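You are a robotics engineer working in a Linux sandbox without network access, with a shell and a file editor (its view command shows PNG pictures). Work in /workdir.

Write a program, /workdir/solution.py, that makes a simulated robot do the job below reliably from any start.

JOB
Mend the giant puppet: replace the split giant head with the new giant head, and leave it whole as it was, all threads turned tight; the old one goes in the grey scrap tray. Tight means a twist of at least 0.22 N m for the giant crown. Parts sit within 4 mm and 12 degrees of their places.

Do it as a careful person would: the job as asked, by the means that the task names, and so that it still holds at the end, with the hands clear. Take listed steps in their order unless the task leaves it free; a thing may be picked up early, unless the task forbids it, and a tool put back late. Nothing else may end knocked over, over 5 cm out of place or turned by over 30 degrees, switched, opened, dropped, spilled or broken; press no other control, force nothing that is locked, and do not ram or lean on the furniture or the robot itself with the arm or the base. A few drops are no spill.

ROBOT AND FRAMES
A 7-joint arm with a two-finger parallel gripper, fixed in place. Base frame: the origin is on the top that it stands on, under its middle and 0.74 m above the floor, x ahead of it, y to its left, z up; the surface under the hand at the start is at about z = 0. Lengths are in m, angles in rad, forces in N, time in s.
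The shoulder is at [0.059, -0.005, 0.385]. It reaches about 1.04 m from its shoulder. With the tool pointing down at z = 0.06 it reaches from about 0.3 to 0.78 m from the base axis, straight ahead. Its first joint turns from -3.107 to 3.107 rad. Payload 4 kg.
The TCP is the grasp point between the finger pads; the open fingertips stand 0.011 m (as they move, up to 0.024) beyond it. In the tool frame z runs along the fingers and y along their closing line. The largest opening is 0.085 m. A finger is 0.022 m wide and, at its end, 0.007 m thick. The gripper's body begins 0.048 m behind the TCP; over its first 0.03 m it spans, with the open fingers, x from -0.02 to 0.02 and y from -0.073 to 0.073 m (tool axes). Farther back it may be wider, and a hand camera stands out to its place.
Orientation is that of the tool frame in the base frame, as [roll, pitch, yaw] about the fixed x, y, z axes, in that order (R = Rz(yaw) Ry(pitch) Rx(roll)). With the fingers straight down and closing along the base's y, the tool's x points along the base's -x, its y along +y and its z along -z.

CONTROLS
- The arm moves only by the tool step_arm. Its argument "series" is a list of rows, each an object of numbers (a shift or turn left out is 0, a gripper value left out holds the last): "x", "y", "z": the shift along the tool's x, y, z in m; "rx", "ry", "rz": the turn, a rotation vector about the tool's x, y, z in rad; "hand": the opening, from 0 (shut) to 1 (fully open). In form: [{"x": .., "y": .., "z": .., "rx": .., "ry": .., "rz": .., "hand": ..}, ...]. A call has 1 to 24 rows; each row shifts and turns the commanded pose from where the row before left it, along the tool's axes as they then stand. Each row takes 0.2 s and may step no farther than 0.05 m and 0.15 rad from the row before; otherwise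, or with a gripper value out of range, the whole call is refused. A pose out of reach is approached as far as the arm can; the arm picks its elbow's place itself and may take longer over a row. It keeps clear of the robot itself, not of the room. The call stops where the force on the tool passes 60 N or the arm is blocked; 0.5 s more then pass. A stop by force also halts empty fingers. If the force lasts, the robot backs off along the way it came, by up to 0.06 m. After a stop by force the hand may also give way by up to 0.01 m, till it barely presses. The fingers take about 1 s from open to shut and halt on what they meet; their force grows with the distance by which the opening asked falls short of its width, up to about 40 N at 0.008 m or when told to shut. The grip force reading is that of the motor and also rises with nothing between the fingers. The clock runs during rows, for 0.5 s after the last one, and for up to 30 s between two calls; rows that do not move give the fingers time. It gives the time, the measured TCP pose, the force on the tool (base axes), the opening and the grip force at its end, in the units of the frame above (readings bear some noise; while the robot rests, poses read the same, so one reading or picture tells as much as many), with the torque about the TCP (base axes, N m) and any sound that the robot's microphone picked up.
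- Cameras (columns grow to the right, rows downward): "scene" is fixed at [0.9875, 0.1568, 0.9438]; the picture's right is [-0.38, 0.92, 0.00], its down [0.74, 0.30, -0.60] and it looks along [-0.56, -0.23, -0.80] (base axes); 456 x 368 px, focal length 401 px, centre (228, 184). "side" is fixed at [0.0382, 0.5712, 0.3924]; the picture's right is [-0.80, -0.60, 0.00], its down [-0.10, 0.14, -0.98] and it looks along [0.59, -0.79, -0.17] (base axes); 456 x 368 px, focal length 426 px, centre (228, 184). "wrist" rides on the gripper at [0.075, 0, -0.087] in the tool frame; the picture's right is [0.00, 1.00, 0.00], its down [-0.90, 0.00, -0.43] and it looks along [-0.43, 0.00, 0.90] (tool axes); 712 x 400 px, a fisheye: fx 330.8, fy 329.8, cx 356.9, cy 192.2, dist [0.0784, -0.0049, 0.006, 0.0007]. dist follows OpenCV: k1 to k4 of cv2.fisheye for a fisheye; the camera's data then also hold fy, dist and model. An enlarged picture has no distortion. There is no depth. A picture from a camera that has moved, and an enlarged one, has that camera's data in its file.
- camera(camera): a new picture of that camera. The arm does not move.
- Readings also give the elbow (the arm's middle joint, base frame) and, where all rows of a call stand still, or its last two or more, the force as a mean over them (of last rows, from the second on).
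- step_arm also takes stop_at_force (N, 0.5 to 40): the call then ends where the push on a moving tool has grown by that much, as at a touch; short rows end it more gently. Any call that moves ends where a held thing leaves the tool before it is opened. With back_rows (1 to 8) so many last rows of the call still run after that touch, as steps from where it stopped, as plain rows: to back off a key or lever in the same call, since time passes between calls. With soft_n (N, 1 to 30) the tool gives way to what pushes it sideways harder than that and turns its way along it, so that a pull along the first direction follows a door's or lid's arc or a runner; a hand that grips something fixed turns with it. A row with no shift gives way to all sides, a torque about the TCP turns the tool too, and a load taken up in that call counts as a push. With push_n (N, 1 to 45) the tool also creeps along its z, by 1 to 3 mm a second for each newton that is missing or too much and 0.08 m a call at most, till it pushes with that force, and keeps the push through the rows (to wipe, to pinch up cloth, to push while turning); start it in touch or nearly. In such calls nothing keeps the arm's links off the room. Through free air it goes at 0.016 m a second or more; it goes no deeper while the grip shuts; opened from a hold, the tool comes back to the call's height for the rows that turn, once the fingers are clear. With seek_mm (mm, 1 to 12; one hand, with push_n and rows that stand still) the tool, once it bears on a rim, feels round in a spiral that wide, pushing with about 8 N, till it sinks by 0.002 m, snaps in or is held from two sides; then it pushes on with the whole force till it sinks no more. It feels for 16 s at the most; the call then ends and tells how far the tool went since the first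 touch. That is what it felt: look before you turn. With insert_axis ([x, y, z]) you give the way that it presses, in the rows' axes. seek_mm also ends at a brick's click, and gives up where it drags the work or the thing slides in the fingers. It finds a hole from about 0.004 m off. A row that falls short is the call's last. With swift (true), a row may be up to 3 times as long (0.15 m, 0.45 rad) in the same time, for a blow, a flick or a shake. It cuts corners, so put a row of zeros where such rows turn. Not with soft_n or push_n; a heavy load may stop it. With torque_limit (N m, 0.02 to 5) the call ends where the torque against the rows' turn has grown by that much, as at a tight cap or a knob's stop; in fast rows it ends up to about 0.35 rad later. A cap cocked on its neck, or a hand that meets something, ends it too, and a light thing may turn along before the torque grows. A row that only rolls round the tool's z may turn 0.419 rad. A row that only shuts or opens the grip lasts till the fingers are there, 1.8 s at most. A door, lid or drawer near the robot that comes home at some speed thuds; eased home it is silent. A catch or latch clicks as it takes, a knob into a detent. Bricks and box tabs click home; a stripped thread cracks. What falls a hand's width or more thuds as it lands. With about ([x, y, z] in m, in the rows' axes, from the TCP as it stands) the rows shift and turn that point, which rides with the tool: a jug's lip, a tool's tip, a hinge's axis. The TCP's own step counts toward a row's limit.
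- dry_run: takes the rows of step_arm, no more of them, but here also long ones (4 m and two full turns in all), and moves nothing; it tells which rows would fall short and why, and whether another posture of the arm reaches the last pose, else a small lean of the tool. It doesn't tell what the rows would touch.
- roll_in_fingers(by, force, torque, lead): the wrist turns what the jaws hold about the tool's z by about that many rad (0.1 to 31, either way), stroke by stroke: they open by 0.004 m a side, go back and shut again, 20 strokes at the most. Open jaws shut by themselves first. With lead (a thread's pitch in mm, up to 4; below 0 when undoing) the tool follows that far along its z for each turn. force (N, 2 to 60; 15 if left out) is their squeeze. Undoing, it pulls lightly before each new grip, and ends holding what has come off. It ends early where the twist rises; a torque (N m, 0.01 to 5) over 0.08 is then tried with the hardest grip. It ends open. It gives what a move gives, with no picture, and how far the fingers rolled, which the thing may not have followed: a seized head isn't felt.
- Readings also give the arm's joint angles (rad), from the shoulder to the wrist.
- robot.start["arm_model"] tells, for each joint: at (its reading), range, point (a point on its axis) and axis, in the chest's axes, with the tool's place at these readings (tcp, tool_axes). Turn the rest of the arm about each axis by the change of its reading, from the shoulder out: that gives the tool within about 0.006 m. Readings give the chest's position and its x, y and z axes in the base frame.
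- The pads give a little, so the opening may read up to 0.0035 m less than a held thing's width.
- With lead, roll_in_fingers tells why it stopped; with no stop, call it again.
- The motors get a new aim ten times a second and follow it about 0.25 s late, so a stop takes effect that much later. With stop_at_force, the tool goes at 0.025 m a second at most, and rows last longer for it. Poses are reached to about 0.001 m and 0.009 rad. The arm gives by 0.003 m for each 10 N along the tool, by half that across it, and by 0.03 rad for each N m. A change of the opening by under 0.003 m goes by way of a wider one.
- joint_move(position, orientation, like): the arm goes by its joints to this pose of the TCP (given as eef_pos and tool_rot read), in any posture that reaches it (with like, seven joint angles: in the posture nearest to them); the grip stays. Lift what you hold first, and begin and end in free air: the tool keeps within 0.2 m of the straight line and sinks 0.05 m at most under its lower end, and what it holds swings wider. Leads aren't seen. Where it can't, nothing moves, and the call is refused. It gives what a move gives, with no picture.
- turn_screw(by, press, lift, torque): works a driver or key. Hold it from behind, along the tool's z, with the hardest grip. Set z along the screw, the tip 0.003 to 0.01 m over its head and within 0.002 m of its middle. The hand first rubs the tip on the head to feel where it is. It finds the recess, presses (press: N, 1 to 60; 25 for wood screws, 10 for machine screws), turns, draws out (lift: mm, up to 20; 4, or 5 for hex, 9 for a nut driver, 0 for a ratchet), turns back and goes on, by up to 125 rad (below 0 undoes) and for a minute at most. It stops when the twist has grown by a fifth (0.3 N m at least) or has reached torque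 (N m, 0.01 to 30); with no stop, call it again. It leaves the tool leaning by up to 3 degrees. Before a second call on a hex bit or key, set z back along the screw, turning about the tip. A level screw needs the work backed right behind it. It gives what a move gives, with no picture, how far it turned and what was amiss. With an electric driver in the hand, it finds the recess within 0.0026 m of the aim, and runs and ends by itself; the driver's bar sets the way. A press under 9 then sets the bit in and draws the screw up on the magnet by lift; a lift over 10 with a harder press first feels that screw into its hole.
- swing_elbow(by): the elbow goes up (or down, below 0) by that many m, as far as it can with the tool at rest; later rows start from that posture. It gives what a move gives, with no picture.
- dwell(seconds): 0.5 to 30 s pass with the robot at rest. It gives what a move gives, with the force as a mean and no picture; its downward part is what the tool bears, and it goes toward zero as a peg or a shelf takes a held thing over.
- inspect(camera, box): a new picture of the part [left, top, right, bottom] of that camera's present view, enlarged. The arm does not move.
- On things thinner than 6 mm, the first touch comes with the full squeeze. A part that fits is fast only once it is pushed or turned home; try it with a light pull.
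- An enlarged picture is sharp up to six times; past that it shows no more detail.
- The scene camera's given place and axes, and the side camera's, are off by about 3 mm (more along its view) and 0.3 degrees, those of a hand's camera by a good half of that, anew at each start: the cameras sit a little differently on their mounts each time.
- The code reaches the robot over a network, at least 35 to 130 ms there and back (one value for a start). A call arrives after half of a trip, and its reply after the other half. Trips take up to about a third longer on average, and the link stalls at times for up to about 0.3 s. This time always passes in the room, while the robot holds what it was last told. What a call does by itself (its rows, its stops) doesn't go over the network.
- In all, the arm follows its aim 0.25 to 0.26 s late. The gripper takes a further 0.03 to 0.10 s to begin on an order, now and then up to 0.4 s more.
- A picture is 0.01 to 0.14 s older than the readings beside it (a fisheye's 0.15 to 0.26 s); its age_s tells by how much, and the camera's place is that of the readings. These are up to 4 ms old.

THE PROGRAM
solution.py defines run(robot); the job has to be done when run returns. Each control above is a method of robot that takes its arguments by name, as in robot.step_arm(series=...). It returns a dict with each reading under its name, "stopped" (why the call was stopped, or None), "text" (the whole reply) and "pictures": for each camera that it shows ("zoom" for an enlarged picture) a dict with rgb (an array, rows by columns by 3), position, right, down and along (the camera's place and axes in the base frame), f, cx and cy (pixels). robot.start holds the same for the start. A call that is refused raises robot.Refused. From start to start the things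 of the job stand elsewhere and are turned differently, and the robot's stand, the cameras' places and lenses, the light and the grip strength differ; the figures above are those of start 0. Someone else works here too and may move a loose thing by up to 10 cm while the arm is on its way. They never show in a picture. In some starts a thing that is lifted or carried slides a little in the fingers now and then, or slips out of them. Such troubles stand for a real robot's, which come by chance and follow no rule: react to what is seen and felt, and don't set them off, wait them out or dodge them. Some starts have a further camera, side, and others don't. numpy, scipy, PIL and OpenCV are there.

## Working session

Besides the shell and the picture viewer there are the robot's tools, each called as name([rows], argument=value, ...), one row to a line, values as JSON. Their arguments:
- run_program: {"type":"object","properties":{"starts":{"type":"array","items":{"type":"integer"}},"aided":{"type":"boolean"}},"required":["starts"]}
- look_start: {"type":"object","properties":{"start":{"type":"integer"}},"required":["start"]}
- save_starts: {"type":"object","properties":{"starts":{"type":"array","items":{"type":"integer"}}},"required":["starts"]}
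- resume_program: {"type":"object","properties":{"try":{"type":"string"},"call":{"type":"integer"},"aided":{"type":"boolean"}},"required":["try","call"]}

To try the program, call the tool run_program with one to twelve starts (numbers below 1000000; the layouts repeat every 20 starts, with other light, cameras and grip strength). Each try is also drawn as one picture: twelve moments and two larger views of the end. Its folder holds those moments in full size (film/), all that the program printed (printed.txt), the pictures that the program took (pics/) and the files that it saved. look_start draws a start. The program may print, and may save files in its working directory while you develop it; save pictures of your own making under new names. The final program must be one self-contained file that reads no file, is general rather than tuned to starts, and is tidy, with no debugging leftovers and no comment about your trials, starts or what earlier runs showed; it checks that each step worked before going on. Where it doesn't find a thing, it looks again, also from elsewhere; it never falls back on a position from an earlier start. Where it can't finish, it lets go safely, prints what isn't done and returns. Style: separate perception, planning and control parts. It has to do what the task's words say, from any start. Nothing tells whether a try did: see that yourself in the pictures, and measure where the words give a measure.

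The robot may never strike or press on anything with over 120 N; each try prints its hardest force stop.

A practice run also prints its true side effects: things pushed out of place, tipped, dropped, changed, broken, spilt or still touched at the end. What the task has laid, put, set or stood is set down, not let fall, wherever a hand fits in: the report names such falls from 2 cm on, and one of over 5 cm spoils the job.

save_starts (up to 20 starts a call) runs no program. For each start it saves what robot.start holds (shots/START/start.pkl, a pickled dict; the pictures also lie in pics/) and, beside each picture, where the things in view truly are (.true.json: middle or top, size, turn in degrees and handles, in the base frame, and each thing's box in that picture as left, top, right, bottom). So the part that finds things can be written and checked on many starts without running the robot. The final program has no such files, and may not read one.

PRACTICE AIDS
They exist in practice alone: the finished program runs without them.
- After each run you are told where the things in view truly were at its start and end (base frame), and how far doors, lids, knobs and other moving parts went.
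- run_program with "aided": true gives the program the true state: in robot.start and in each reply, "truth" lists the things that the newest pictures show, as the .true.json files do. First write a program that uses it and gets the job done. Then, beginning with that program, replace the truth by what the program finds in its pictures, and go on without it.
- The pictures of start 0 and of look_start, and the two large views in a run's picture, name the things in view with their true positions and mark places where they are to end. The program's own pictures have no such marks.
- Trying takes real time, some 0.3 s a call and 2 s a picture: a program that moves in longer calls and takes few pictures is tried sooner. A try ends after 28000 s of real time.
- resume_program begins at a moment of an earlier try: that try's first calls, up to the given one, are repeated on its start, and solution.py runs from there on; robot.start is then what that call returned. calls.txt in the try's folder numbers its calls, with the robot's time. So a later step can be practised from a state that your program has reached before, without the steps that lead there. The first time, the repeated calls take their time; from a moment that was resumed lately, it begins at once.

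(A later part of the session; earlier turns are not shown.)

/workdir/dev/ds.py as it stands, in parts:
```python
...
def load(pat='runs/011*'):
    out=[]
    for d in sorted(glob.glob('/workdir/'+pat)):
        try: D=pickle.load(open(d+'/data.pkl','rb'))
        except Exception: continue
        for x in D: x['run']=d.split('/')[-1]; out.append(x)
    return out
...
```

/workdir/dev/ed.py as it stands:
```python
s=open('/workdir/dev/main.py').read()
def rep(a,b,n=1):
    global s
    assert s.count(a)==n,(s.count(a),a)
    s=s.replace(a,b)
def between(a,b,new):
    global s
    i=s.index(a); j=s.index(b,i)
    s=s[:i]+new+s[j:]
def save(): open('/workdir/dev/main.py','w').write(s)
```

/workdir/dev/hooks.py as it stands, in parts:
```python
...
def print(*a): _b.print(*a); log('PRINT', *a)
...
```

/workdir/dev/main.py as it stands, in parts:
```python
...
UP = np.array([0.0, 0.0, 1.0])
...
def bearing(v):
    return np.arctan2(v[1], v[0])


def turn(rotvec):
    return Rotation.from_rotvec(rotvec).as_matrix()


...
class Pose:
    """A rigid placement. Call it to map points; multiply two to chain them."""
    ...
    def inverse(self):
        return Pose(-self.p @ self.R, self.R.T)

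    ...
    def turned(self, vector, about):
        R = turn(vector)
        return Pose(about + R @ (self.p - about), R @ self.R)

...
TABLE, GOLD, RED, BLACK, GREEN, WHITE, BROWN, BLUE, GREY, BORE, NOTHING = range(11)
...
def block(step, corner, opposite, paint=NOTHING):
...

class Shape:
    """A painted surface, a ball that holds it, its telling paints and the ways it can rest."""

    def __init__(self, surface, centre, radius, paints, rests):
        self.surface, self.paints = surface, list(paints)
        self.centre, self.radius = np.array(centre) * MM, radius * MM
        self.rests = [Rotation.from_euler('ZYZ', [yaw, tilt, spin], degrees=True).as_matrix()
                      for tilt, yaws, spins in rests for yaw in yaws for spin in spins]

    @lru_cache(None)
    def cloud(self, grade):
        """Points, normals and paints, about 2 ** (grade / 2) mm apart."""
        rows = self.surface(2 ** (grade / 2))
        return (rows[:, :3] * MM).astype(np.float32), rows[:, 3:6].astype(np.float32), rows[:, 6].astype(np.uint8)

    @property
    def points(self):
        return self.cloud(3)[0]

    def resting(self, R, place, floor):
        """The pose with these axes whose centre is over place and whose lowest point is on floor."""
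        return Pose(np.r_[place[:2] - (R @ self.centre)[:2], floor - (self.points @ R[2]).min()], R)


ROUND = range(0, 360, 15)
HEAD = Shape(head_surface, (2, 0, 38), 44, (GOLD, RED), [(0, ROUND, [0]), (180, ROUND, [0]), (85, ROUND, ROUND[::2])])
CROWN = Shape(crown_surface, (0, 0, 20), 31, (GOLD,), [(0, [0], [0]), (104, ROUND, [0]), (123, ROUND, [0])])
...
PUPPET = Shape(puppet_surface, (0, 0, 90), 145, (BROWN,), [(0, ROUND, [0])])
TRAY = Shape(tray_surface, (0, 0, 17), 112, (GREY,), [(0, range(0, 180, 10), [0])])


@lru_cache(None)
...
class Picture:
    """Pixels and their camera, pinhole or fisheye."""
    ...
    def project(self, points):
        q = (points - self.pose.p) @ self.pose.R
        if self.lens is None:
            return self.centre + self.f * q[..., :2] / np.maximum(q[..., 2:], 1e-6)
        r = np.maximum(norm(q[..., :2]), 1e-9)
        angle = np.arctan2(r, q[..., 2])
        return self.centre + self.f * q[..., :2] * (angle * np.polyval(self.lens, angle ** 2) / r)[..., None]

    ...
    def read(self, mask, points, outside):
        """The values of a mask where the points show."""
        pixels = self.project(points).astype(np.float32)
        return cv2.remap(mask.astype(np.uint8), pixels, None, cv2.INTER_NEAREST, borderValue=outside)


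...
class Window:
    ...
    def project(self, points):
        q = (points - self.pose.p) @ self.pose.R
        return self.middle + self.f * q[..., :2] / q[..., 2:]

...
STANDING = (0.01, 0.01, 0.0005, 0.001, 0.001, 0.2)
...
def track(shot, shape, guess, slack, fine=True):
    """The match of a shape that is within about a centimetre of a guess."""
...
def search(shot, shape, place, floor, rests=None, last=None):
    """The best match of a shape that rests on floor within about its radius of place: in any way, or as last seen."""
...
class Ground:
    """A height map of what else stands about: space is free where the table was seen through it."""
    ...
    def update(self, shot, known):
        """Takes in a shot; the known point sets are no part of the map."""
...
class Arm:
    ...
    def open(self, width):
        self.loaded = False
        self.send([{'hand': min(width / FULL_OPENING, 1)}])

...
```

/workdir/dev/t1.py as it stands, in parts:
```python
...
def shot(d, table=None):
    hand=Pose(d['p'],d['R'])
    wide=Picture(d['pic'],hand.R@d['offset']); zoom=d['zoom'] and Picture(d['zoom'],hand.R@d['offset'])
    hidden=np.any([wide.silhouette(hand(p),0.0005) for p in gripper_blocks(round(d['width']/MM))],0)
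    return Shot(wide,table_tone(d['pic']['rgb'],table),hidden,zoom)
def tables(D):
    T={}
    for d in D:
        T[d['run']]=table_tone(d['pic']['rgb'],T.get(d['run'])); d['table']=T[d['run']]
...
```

```bash
cd /workdir/dev; cat t1.py | head -30; cat > g3.py <<'EOF'
import sys, pickle, numpy as np, cv2
from main import *
ims=[]
for run in ('024_start59','024_start55','024_start43'):
    D = pickle.load(open(f'../runs/{run}/data.pkl','rb'))
    c = [d['truth']['giant crown'] for d in D if 'giant crown' in d['truth']][0]
    P = Pose(np.r_[c['centre'][:2],0], turn(np.radians(c['yaw'])*UP))
    for d in (D[0], D[5]):
        pic = Picture(d['pic'], d['R']@d['offset']); im = np.ascontiguousarray(d['pic']['rgb'][..., ::-1])
        for dd, col in ((0.12,(0,0,255)),(0.14,(0,255,0)),(0.16,(255,0,0))):
            q = np.array([(-.21,.1725,0),(.21,.1725,0),(.21,.1725+dd,.265),(-.21,.1725+dd,.265),(-.21,.1725,0)])
            pts = np.vstack([np.linspace(a,b,20) for a,b in zip(q,q[1:])])
            cv2.polylines(im, [np.rint(pic.project(P(pts))).astype(np.int32)], False, col, 1)
        ims.append(im)
        print(run, np.degrees(bearing(d['things']['puppet'][1][:,0])) if 'puppet' in d['things'] else None, c['yaw'])
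cv2.imwrite('m.png', np.vstack([np.hstack(ims[i:i+2]) for i in (0,2,4)]))
EOF
python g3.py
```

```text
import sys; sys.path.insert(0,'/workdir/dev')
import numpy as np, cv2, ds, main as M
from main import *
def shot(d, table=None):
    hand=Pose(d['p'],d['R'])
    wide=Picture(d['pic'],hand.R@d['offset']); zoom=d['zoom'] and Picture(d['zoom'],hand.R@d['offset'])
    hidden=np.any([wide.silhouette(hand(p),0.0005) for p in gripper_blocks(round(d['width']/MM))],0)
    return Shot(wide,table_tone(d['pic']['rgb'],table),hidden,zoom)
def tables(D):
    T={}
    for d in D:
        T[d['run']]=table_tone(d['pic']['rgb'],T.get(d['run'])); d['table']=T[d['run']]
if __name__=='__main__':
    D=ds.load('runs/01[45]_*'); tables(D); ims=[]
    for d in D:
        if d['zoom'] is None and 'crown' in d['things'] and d['things']['crown'][0][2]<0.05:
            s=shot(d,d['table']); t=d['truth']['giant crown']
            P=Pose(np.array(t['centre'])-[0,0,0.024])
            m=track(s,CROWN,P,STANDING,fine=False); m2=search(s,CROWN,P.p,0)
            print(d['run'],d['n'],'%.2f %.2f'%m[1:],(m.pose.p-P.p).round(4),'search %.2f %.2f'%m2[1:],round(np.degrees(m2.pose.tilt)), 'dist %.2f'%norm(P.p-s.wide.pose.p))
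            w=Window(s,P(CROWN.centre),1.35*CROWN.radius,100); ims.append(np.clip(w.rgb,0,255)); ims.append(np.clip(w.odds[...,[GOLD,GREEN,BLACK]]*255,0,255))
    ds.sheet(ims,8,160)
024_start59 None 171.0
024_start59 79.18929770348095 171.0
024_start55 None 126.0
024_start55 34.681423638188626 126.0
024_start43 None 126.0
024_start43 35.13449579969456 126.0
```

View /workdir/dev/m.png

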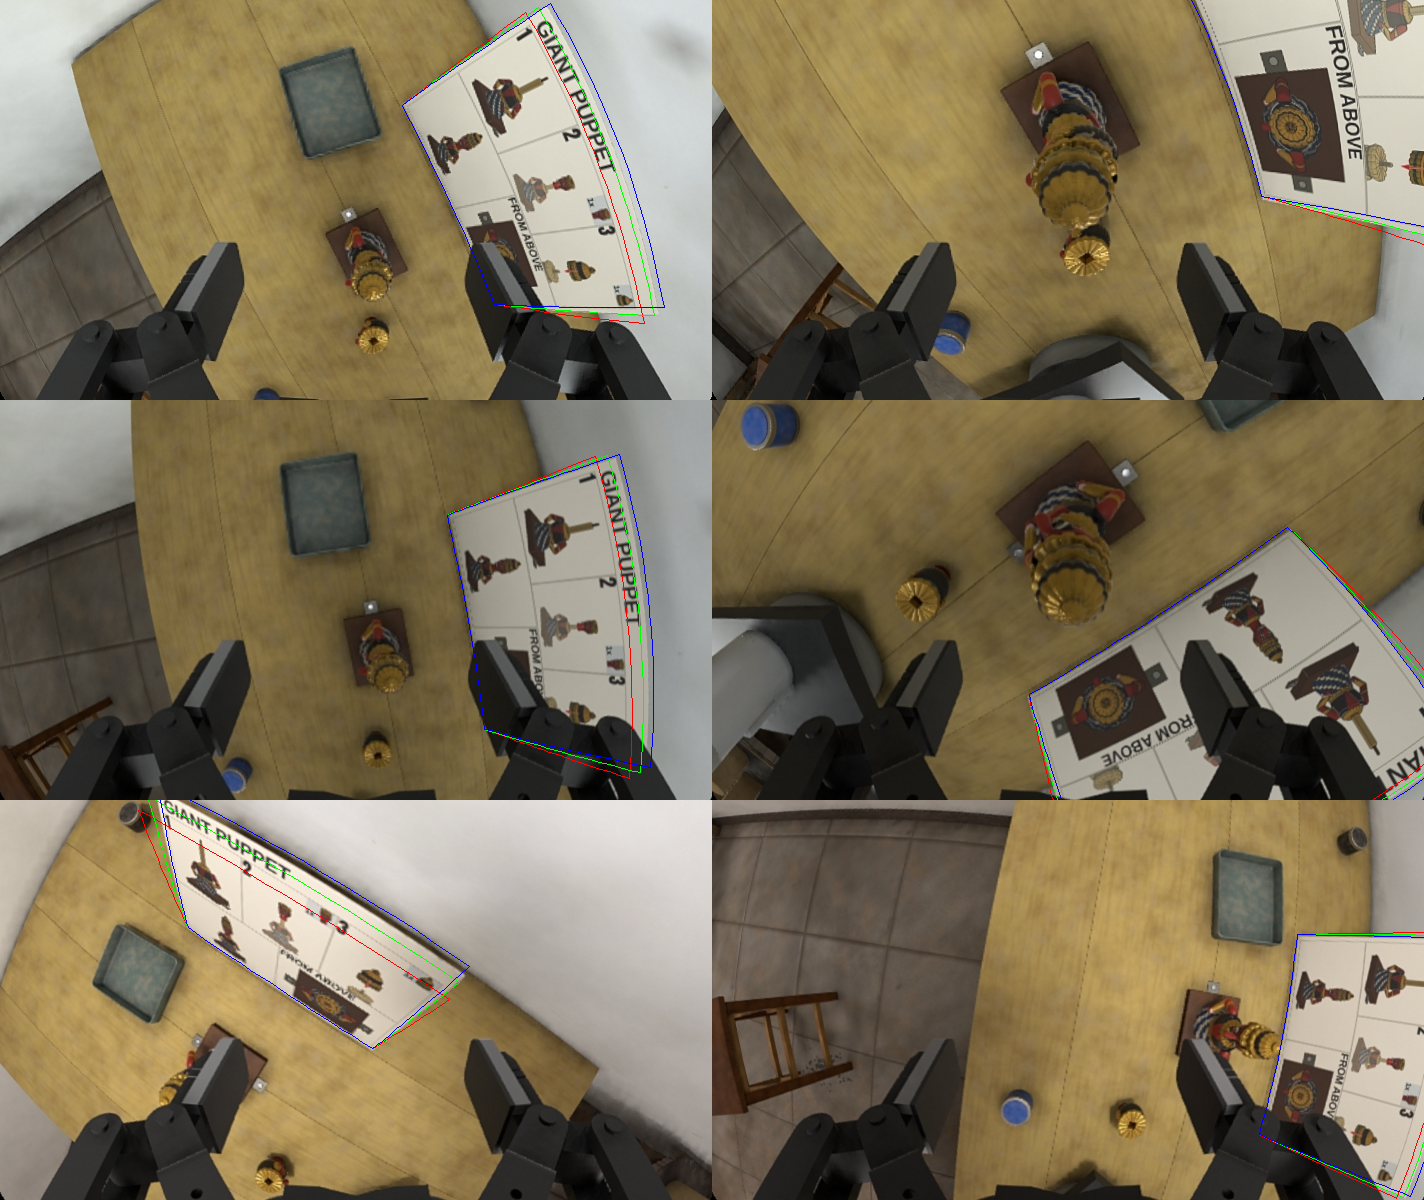

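```bash
cd /workdir/dev; cat > g4.py <<'EOF'
import sys, pickle, numpy as np, cv2
from t1 import *
run = sys.argv[1]
D = pickle.load(open(f'../runs/{run}/data.pkl','rb'))
for d in D: d['run'] = run
tables(D)
SH = {'tray': TRAY, 'split head': HEAD, 'new head': HEAD, 'crown': CROWN}
c = [d['truth']['giant crown'] for d in D if 'giant crown' in d['truth']][0]
P = Pose(np.r_[c['centre'][:2],0], turn(np.radians(c['yaw'])*UP))
g = Ground(); loc = P.inverse()(g.places)
leaf = (abs(loc[...,0])<0.2)&(loc[...,1]>0.2)&(loc[...,1]<0.33); wall = loc[...,1]>0.45
rows = []
for d in D:
    if not d['tag'].startswith(('observe','overview')): continue
    s = shot(d, d['table']); g = Ground()
    known = [Pose(*v)(SH[k].points) for k, v in d['things'].items() if k in SH and v[0][2] < 0.09]
    g.update(s, known)
    a, b = (g.height[leaf] < 0.05).mean(), (g.height[wall] < 0.05).mean()
    rows.append((a + 3*b, d, s)); 
    if a > 0.01 or b > 0.003: print(d['n'], d['tag'], 'leaf %.2f wall %.3f' % (a, b), d['p'], s.table)
rows.sort(key=lambda r: -r[0])
cv2.imwrite('m.png', np.vstack([np.hstack([d['pic']['rgb'][..., ::-1], np.dstack([(s.odds[..., TABLE] > 0.4)*255]*3).astype(np.uint8)]) for _, d, s in rows[:3]]))
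EOF
python g4.py 024_start59
```

```text
209 observe(split head) leaf 0.01 wall 0.001 [ 0.4554 -0.31    0.4802] [ 0.00498573 -0.49616838  4.8520303 ]
225 observe(split head) leaf 0.03 wall 0.000 [ 0.4623 -0.3407  0.0978] [ 4.9857348e-03 -4.9616838e-01  5.0139575e+00]
244 observe(split head) leaf 0.03 wall 0.000 [ 0.4705 -0.3664  0.1006] [ 0.00498573 -0.49616838  4.8598123 ]
250 observe(split head) leaf 0.03 wall 0.000 [ 0.4731 -0.3509  0.1086] [ 4.9857348e-03 -4.9616838e-01  5.0106354e+00]
270 observe(split head) leaf 0.03 wall 0.000 [ 0.4925 -0.3286  0.1086] [ 0.00498573 -0.49616838  4.882802  ]
276 observe(split head) leaf 0.02 wall 0.000 [ 0.4671 -0.3198  0.0966] [ 0.00498573 -0.49616838  4.94876   ]
388 observe(new head) leaf 0.07 wall 0.000 [ 0.275  -0.3304  0.0997] [ 0.00498573 -0.49616838  4.983607  ]
420 observe(new head) leaf 0.02 wall 0.305 [ 0.2656 -0.2436  0.0948] [ 4.9857348e-03 -4.9616838e-01  5.1179938e+00]
486 observe(new head) leaf 0.11 wall 0.000 [ 0.3069 -0.3153  0.0995] [ 0.00498573 -0.49616838  4.8202815 ]
```

View /workdir/dev/m.png

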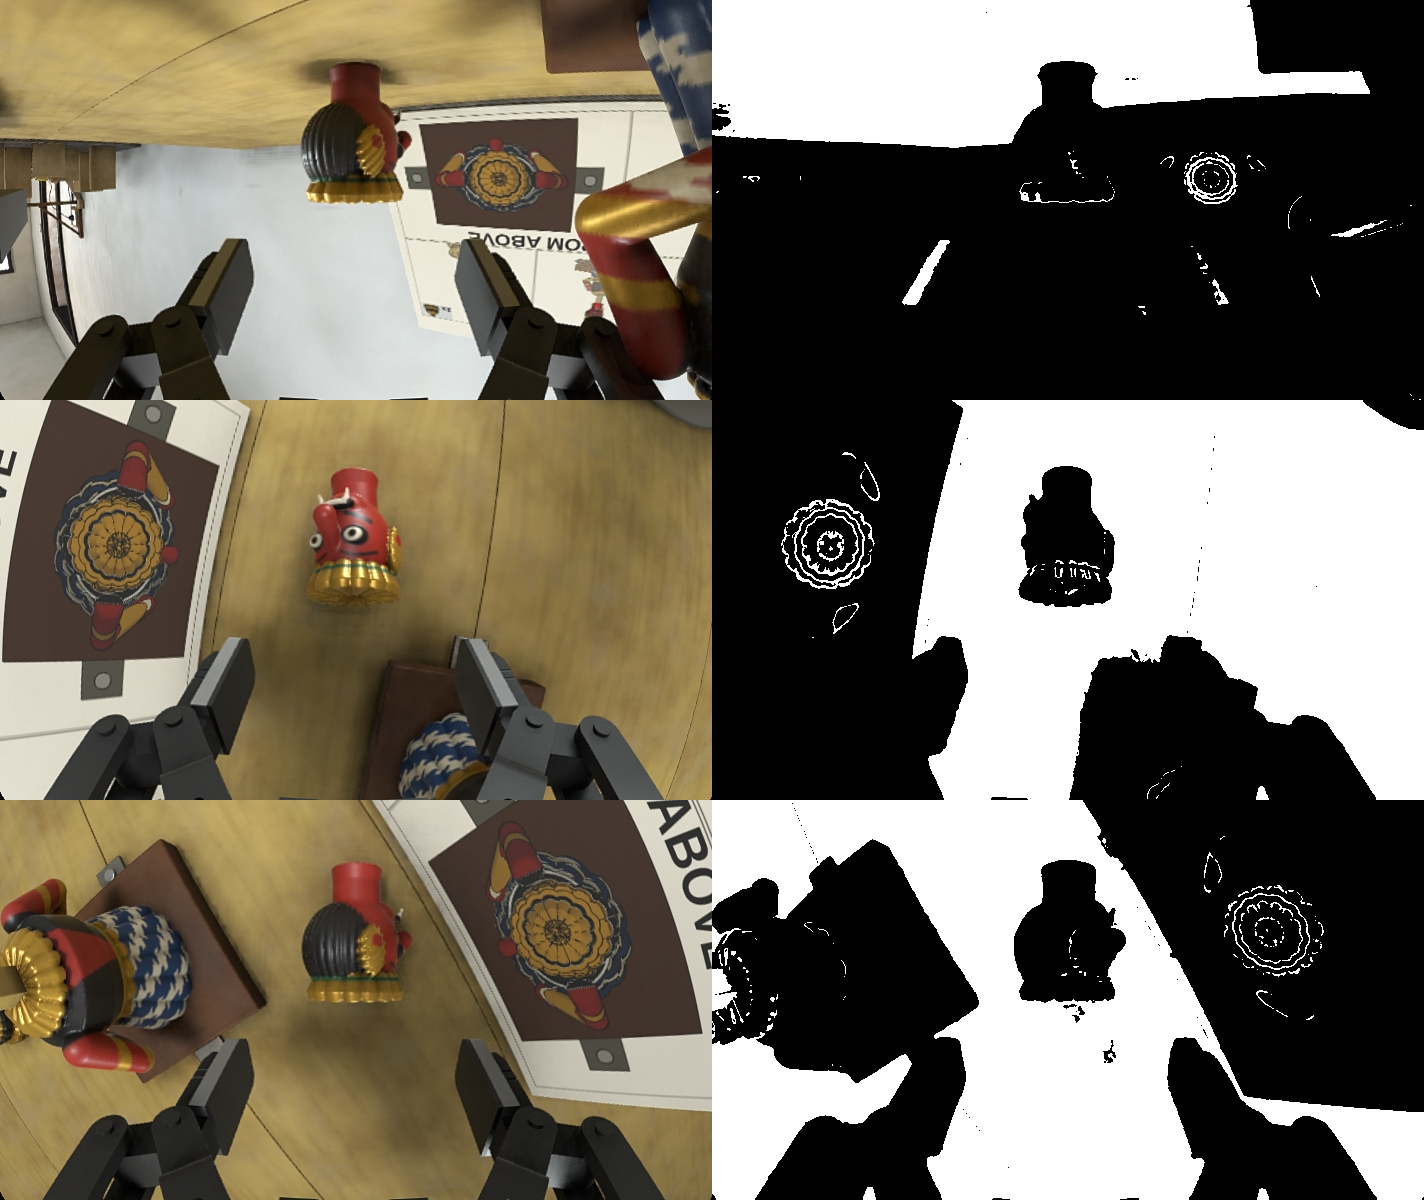

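```bash
cd /workdir/dev; cp main.py main_v3.py; cat > e32.py <<'EOF'
from ed import *
rep('''class Shape:
    """A painted surface''', '''def leaflet_surface(step):
    board, lean = block(step, (-2, -210, 0), (0, 210, 306), WHITE), turn([0, -np.pi / 6, 0])
    return np.c_[board[:, :3] @ lean.T, board[:, 3:6] @ lean.T, board[:, 6]]


class Shape:
    """A painted surface''')
rep('''[(0, range(0, 180, 10), [0])])
''', '''[(0, range(0, 180, 10), [0])])
LEAFLET = Shape(leaflet_surface, (-40, 0, 70), 240, (WHITE,), [(0, ROUND, [0])])
''')
save()
EOF
python e32.py; cat > g5.py <<'EOF'
import sys, pickle, glob, time, numpy as np, cv2
from t1 import *
for run in sorted(glob.glob('../runs/018_*')+glob.glob('../runs/020_*')+glob.glob('../runs/019_*')):
    D = pickle.load(open(f'{run}/data.pkl','rb'))
    for d in D: d['run'] = run
    tables(D[:12])
    c = [d['truth']['giant crown'] for d in D if 'giant crown' in d['truth']][0]
    T = Pose(np.r_[c['centre'][:2],0], turn(np.radians(c['yaw']-90)*UP)) * Pose([-0.1725,0,0])
    d = [d for d in D if 'puppet' in d['things']][0]; s = shot(d, d['table']); B = Pose(*d['things']['puppet'])
    t0 = time.time()
    ms = [search(s, LEAFLET, B([x, 0, 0]), 0.0) for x in (-0.2, 0.2)]
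    out = ''
    for m in ms:
        if m.pose:
            m = track(s, LEAFLET, m.pose, STANDING); e = T.inverse()*m.pose
            out += ' | q %.2f a %.2f e %.2f err %s %.1f' % (*m[1:], (e.p*1000).round()[:2], np.degrees(bearing(e.R[:,0])))
        else: out += ' | none'
    print(run[8:], out, '%.1fs' % (time.time()-t0), flush=True)
EOF
python g5.py
```

```text
018_start0  | q 0.92 a 0.18 e 0.13 err [-136. -196.] -41.9 | q 0.57 a 0.77 e 0.24 err [557. -51.] -163.9 1.2s
018_start13  | q 0.76 a 0.69 e 0.20 err [549. -76.] -163.3 | q 0.92 a 0.17 e 0.14 err [-136.  -39.] -6.2 1.2s
018_start14  | q 0.00 a 0.00 e 0.00 err [591.  -9.] -176.4 | q 0.88 a 0.60 e 0.54 err [1. 1.] -0.9 1.2s
018_start15  | q 0.91 a 0.25 e 0.15 err [-128. -179.] -42.1 | q 0.69 a 0.63 e 0.35 err [588.  29.] -175.7 1.0s
018_start16  | q 0.96 a 0.15 e 0.13 err [-207.  -76.] -3.1 | q 0.64 a 0.76 e 0.20 err [ 506. -158.] -147.5 0.8s
018_start17  | q 0.94 a 0.22 e 0.11 err [-186. -168.] -11.1 | q 0.52 a 0.71 e 0.25 err [552. -23.] -158.7 1.3s
018_start18  | q 0.93 a 0.16 e 0.13 err [-140.  -40.] -6.9 | q 0.64 a 0.80 e 0.26 err [550. -79.] -162.7 1.4s
018_start19  | q 0.93 a 0.19 e 0.17 err [-103.  -30.] -4.1 | q 0.00 a 0.00 e 0.00 err [711.  57.] -1.7 1.1s
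018_start5  | q 0.94 a 0.19 e 0.12 err [-204.   27.] -49.9 | none 0.9s
018_start7  | q 0.92 a 0.24 e 0.14 err [-119.  186.] 36.3 | q 0.41 a 0.78 e 0.07 err [ 486. -137.] 161.5 1.1s
019_start20  | q 0.94 a 0.14 e 0.12 err [-145. -201.] -38.0 | q 0.66 a 0.75 e 0.25 err [556. -50.] -164.7 1.3s
019_start21  | q 0.92 a 0.34 e 0.27 err [-64.  21.] 19.6 | q 0.76 a 0.58 e 0.36 err [599.  74.] -179.4 1.4s
019_start22  | q 0.94 a 0.15 e 0.13 err [-140.  -43.] -7.0 | q 0.00 a 0.00 e 0.00 err [607.  11.] -1.9 1.1s
019_start23  | q 0.89 a 0.56 e 0.47 err [ 0. -1.] -0.3 | q 0.00 a 0.00 e 0.00 err [600.  31.] -178.8 1.3s
019_start25  | q 0.96 a 0.20 e 0.25 err [-105.  110.] 26.3 | none 0.8s
019_start26  | q 0.00 a 0.00 e 0.00 err [603.  -8.] 178.9 | q 0.87 a 0.66 e 0.59 err [1. 0.] -0.6 1.2s
019_start27  | q 0.65 a 0.61 e 0.08 err [540. -96.] -153.3 | q 0.96 a 0.20 e 0.15 err [-144.  182.] 25.5 1.2s
019_start28  | q 0.93 a 0.34 e 0.26 err [-57.  21.] 17.9 | q 0.87 a 0.74 e 0.36 err [571. -60.] -169.4 1.2s
020_start29  | q 0.93 a 0.16 e 0.12 err [-155.  -30.] -2.1 | q 0.80 a 0.69 e 0.25 err [555. -65.] -166.5 1.3s
020_start30  | q 0.91 a 0.34 e 0.25 err [-67.  22.] 21.2 | q 0.73 a 0.66 e 0.41 err [596.  29.] -179.2 1.2s
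020_start31  | q 0.00 a 0.00 e 0.00 err [592. -47.] -175.3 | q 0.93 a 0.19 e 0.17 err [-103.  -32.] -4.0 1.2s
020_start32  | q 0.80 a 0.70 e 0.24 err [555. -77.] -162.4 | q 0.93 a 0.16 e 0.13 err [-142.  -42.] -7.2 1.1s
020_start33  | q 0.96 a 0.13 e 0.12 err [-139.  -39.] -7.2 | q 0.74 a 0.74 e 0.29 err [569. -58.] -167.9 1.1s
020_start34  | q 0.89 a 0.59 e 0.55 err [1. 0.] -0.6 | q 0.00 a 0.00 e 0.00 err [592. -38.] -177.5 1.1s
020_start35  | none | q 0.95 a 0.16 e 0.12 err [-119.  -20.] 5.4 0.7s
020_start36  | q 0.95 a 0.15 e 0.13 err [-208.  -69.] -1.3 | q 0.55 a 0.77 e 0.22 err [ 518. -146.] -150.2 1.2s
020_start37  | q 0.00 a 0.00 e 0.00 err [641. 235.] 25.5 | q 0.92 a 0.25 e 0.16 err [-189. -185.] -11.0 0.9s
020_start38  | q 0.95 a 0.13 e 0.13 err [-138.  -40.] -7.9 | q 0.69 a 0.81 e 0.26 err [556. -73.] -165.2 1.2s
020_start39  | q 0.00 a 0.00 e 0.00 err [579. -29.] -170.7 | q 0.93 a 0.21 e 0.19 err [-96. -24.] -0.3 1.2s
020_start44  | q 0.93 a 0.32 e 0.22 err [-67.  31.] 22.5 | q 0.73 a 0.64 e 0.44 err [598.  32.] -179.0 1.2s
```

```bash
cd /workdir/dev; python - <<'EOF'
s=open('g5.py').read()
s=s.replace("ms = [search(s, LEAFLET, B([x, 0, 0]), 0.0) for x in (-0.2, 0.2)]","ms = [track(s, LEAFLET, B.turned(a*UP, B.p)*Pose([-0.16,0.015,0]), STANDING, fine=False) for a in (0, np.pi)]")
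open('g5.py','w').write(s)
EOF
python g5.py
```

```text
018_start0  | q 0.92 a 0.56 e 0.47 err [-2. -3.] -0.2 | q 0.22 a 0.75 e 0.09 err [333. -17.] 177.1 0.7s
018_start13  | q 0.22 a 0.79 e 0.08 err [332. -16.] 172.4 | q 0.92 a 0.57 e 0.47 err [4. 0.] -1.0 0.6s
018_start14  | q 0.14 a 0.90 e 0.07 err [337.  -9.] 176.4 | q 0.88 a 0.61 e 0.56 err [0. 0.] -1.0 0.6s
018_start15  | q 0.93 a 0.59 e 0.46 err [ 3. -1.] -0.9 | q 0.19 a 0.80 e 0.08 err [333.  -7.] 168.5 0.6s
018_start16  | q 0.92 a 0.59 e 0.51 err [ 1. -0.] -0.4 | q 0.18 a 0.78 e 0.08 err [333. -19.] 165.9 0.6s
018_start17  | q 0.90 a 0.60 e 0.54 err [2. 3.] -0.2 | q 0.21 a 0.82 e 0.12 err [335. -28.] -178.7 0.6s
018_start18  | q 0.93 a 0.57 e 0.50 err [-1. -0.] -0.3 | q 0.19 a 0.86 e 0.07 err [332. -11.] 175.8 0.7s
018_start19  | q 0.92 a 0.56 e 0.48 err [ 3. -1.] -0.7 | q 0.13 a 0.94 e 0.06 err [335. -15.] 176.4 0.6s
018_start5  | q 0.87 a 0.57 e 0.49 err [0. 3.] -0.8 | q 0.12 a 0.88 e 0.08 err [341.  -9.] 170.1 0.6s
018_start7  | q 0.87 a 0.66 e 0.61 err [-1.  3.] -0.4 | q 0.16 a 0.82 e 0.08 err [333. -21.] 176.0 0.6s
019_start20  | q 0.92 a 0.55 e 0.46 err [1. 1.] -0.1 | q 0.23 a 0.74 e 0.08 err [335. -12.] 177.2 0.6s
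019_start21  | q 0.91 a 0.56 e 0.47 err [-2.  2.] -0.4 | q 0.22 a 0.74 e 0.08 err [336. -14.] 169.8 0.6s
019_start22  | q 0.93 a 0.56 e 0.47 err [-1. -2.] -0.4 | q 0.16 a 0.91 e 0.07 err [329. -17.] 176.1 0.6s
019_start23  | q 0.89 a 0.57 e 0.45 err [-0. -1.] -0.3 | q 0.15 a 0.82 e 0.06 err [330. -13.] 176.5 0.6s
019_start25  | q 0.87 a 0.56 e 0.48 err [ 1. -3.] -0.6 | q 0.13 a 0.85 e 0.08 err [343. -16.] 171.9 0.6s
019_start26  | q 0.17 a 0.81 e 0.05 err [338. -18.] -176.1 | q 0.87 a 0.66 e 0.60 err [1. 0.] -0.6 0.6s
019_start27  | q 0.20 a 0.76 e 0.08 err [330. -21.] 176.2 | q 0.88 a 0.65 e 0.60 err [-3.  3.] -0.6 0.6s
019_start28  | q 0.90 a 0.54 e 0.42 err [1. 1.] -0.6 | q 0.22 a 0.78 e 0.06 err [336.   1.] 174.7 0.6s
020_start29  | q 0.91 a 0.56 e 0.46 err [0. 3.] -1.1 | q 0.29 a 0.83 e 0.09 err [347. -34.] -175.1 0.6s
020_start30  | q 0.90 a 0.57 e 0.48 err [0. 1.] -0.5 | q 0.21 a 0.73 e 0.08 err [336. -14.] 169.6 0.5s
020_start31  | q 0.20 a 0.86 e 0.05 err [339. -30.] 173.2 | q 0.91 a 0.55 e 0.48 err [ 4. -4.] -0.9 0.7s
020_start32  | q 0.22 a 0.80 e 0.05 err [336. -20.] 174.1 | q 0.92 a 0.56 e 0.48 err [-1. -1.] -0.2 0.6s
020_start33  | q 0.93 a 0.54 e 0.48 err [1. 2.] -0.2 | q 0.20 a 0.84 e 0.10 err [328. -12.] 174.7 0.6s
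020_start34  | q 0.89 a 0.61 e 0.55 err [1. 0.] -0.7 | q 0.15 a 0.90 e 0.08 err [337.  -3.] 176.1 0.6s
020_start35  | q 0.08 a 0.91 e 0.07 err [334.  -7.] 168.6 | q 0.93 a 0.55 e 0.44 err [ 1. -1.] -0.7 0.6s
020_start36  | q 0.92 a 0.60 e 0.48 err [4. 2.] -0.1 | q 0.16 a 0.82 e 0.08 err [336. -16.] 165.3 0.6s
020_start37  | q 0.16 a 0.88 e 0.11 err [336. -24.] 179.6 | q 0.90 a 0.62 e 0.56 err [-1.  2.] 0.0 0.5s
020_start38  | q 0.92 a 0.54 e 0.45 err [ 1. -1.] -0.6 | q 0.16 a 0.83 e 0.05 err [333. -10.] 167.7 0.5s
020_start39  | q 0.18 a 0.88 e 0.07 err [333. -14.] 176.3 | q 0.91 a 0.55 e 0.49 err [-0. -3.] -0.3 0.5s
020_start44  | q 0.92 a 0.56 e 0.45 err [8. 4.] -2.6 | q 0.22 a 0.71 e 0.07 err [336. -12.] 175.5 0.5s
```

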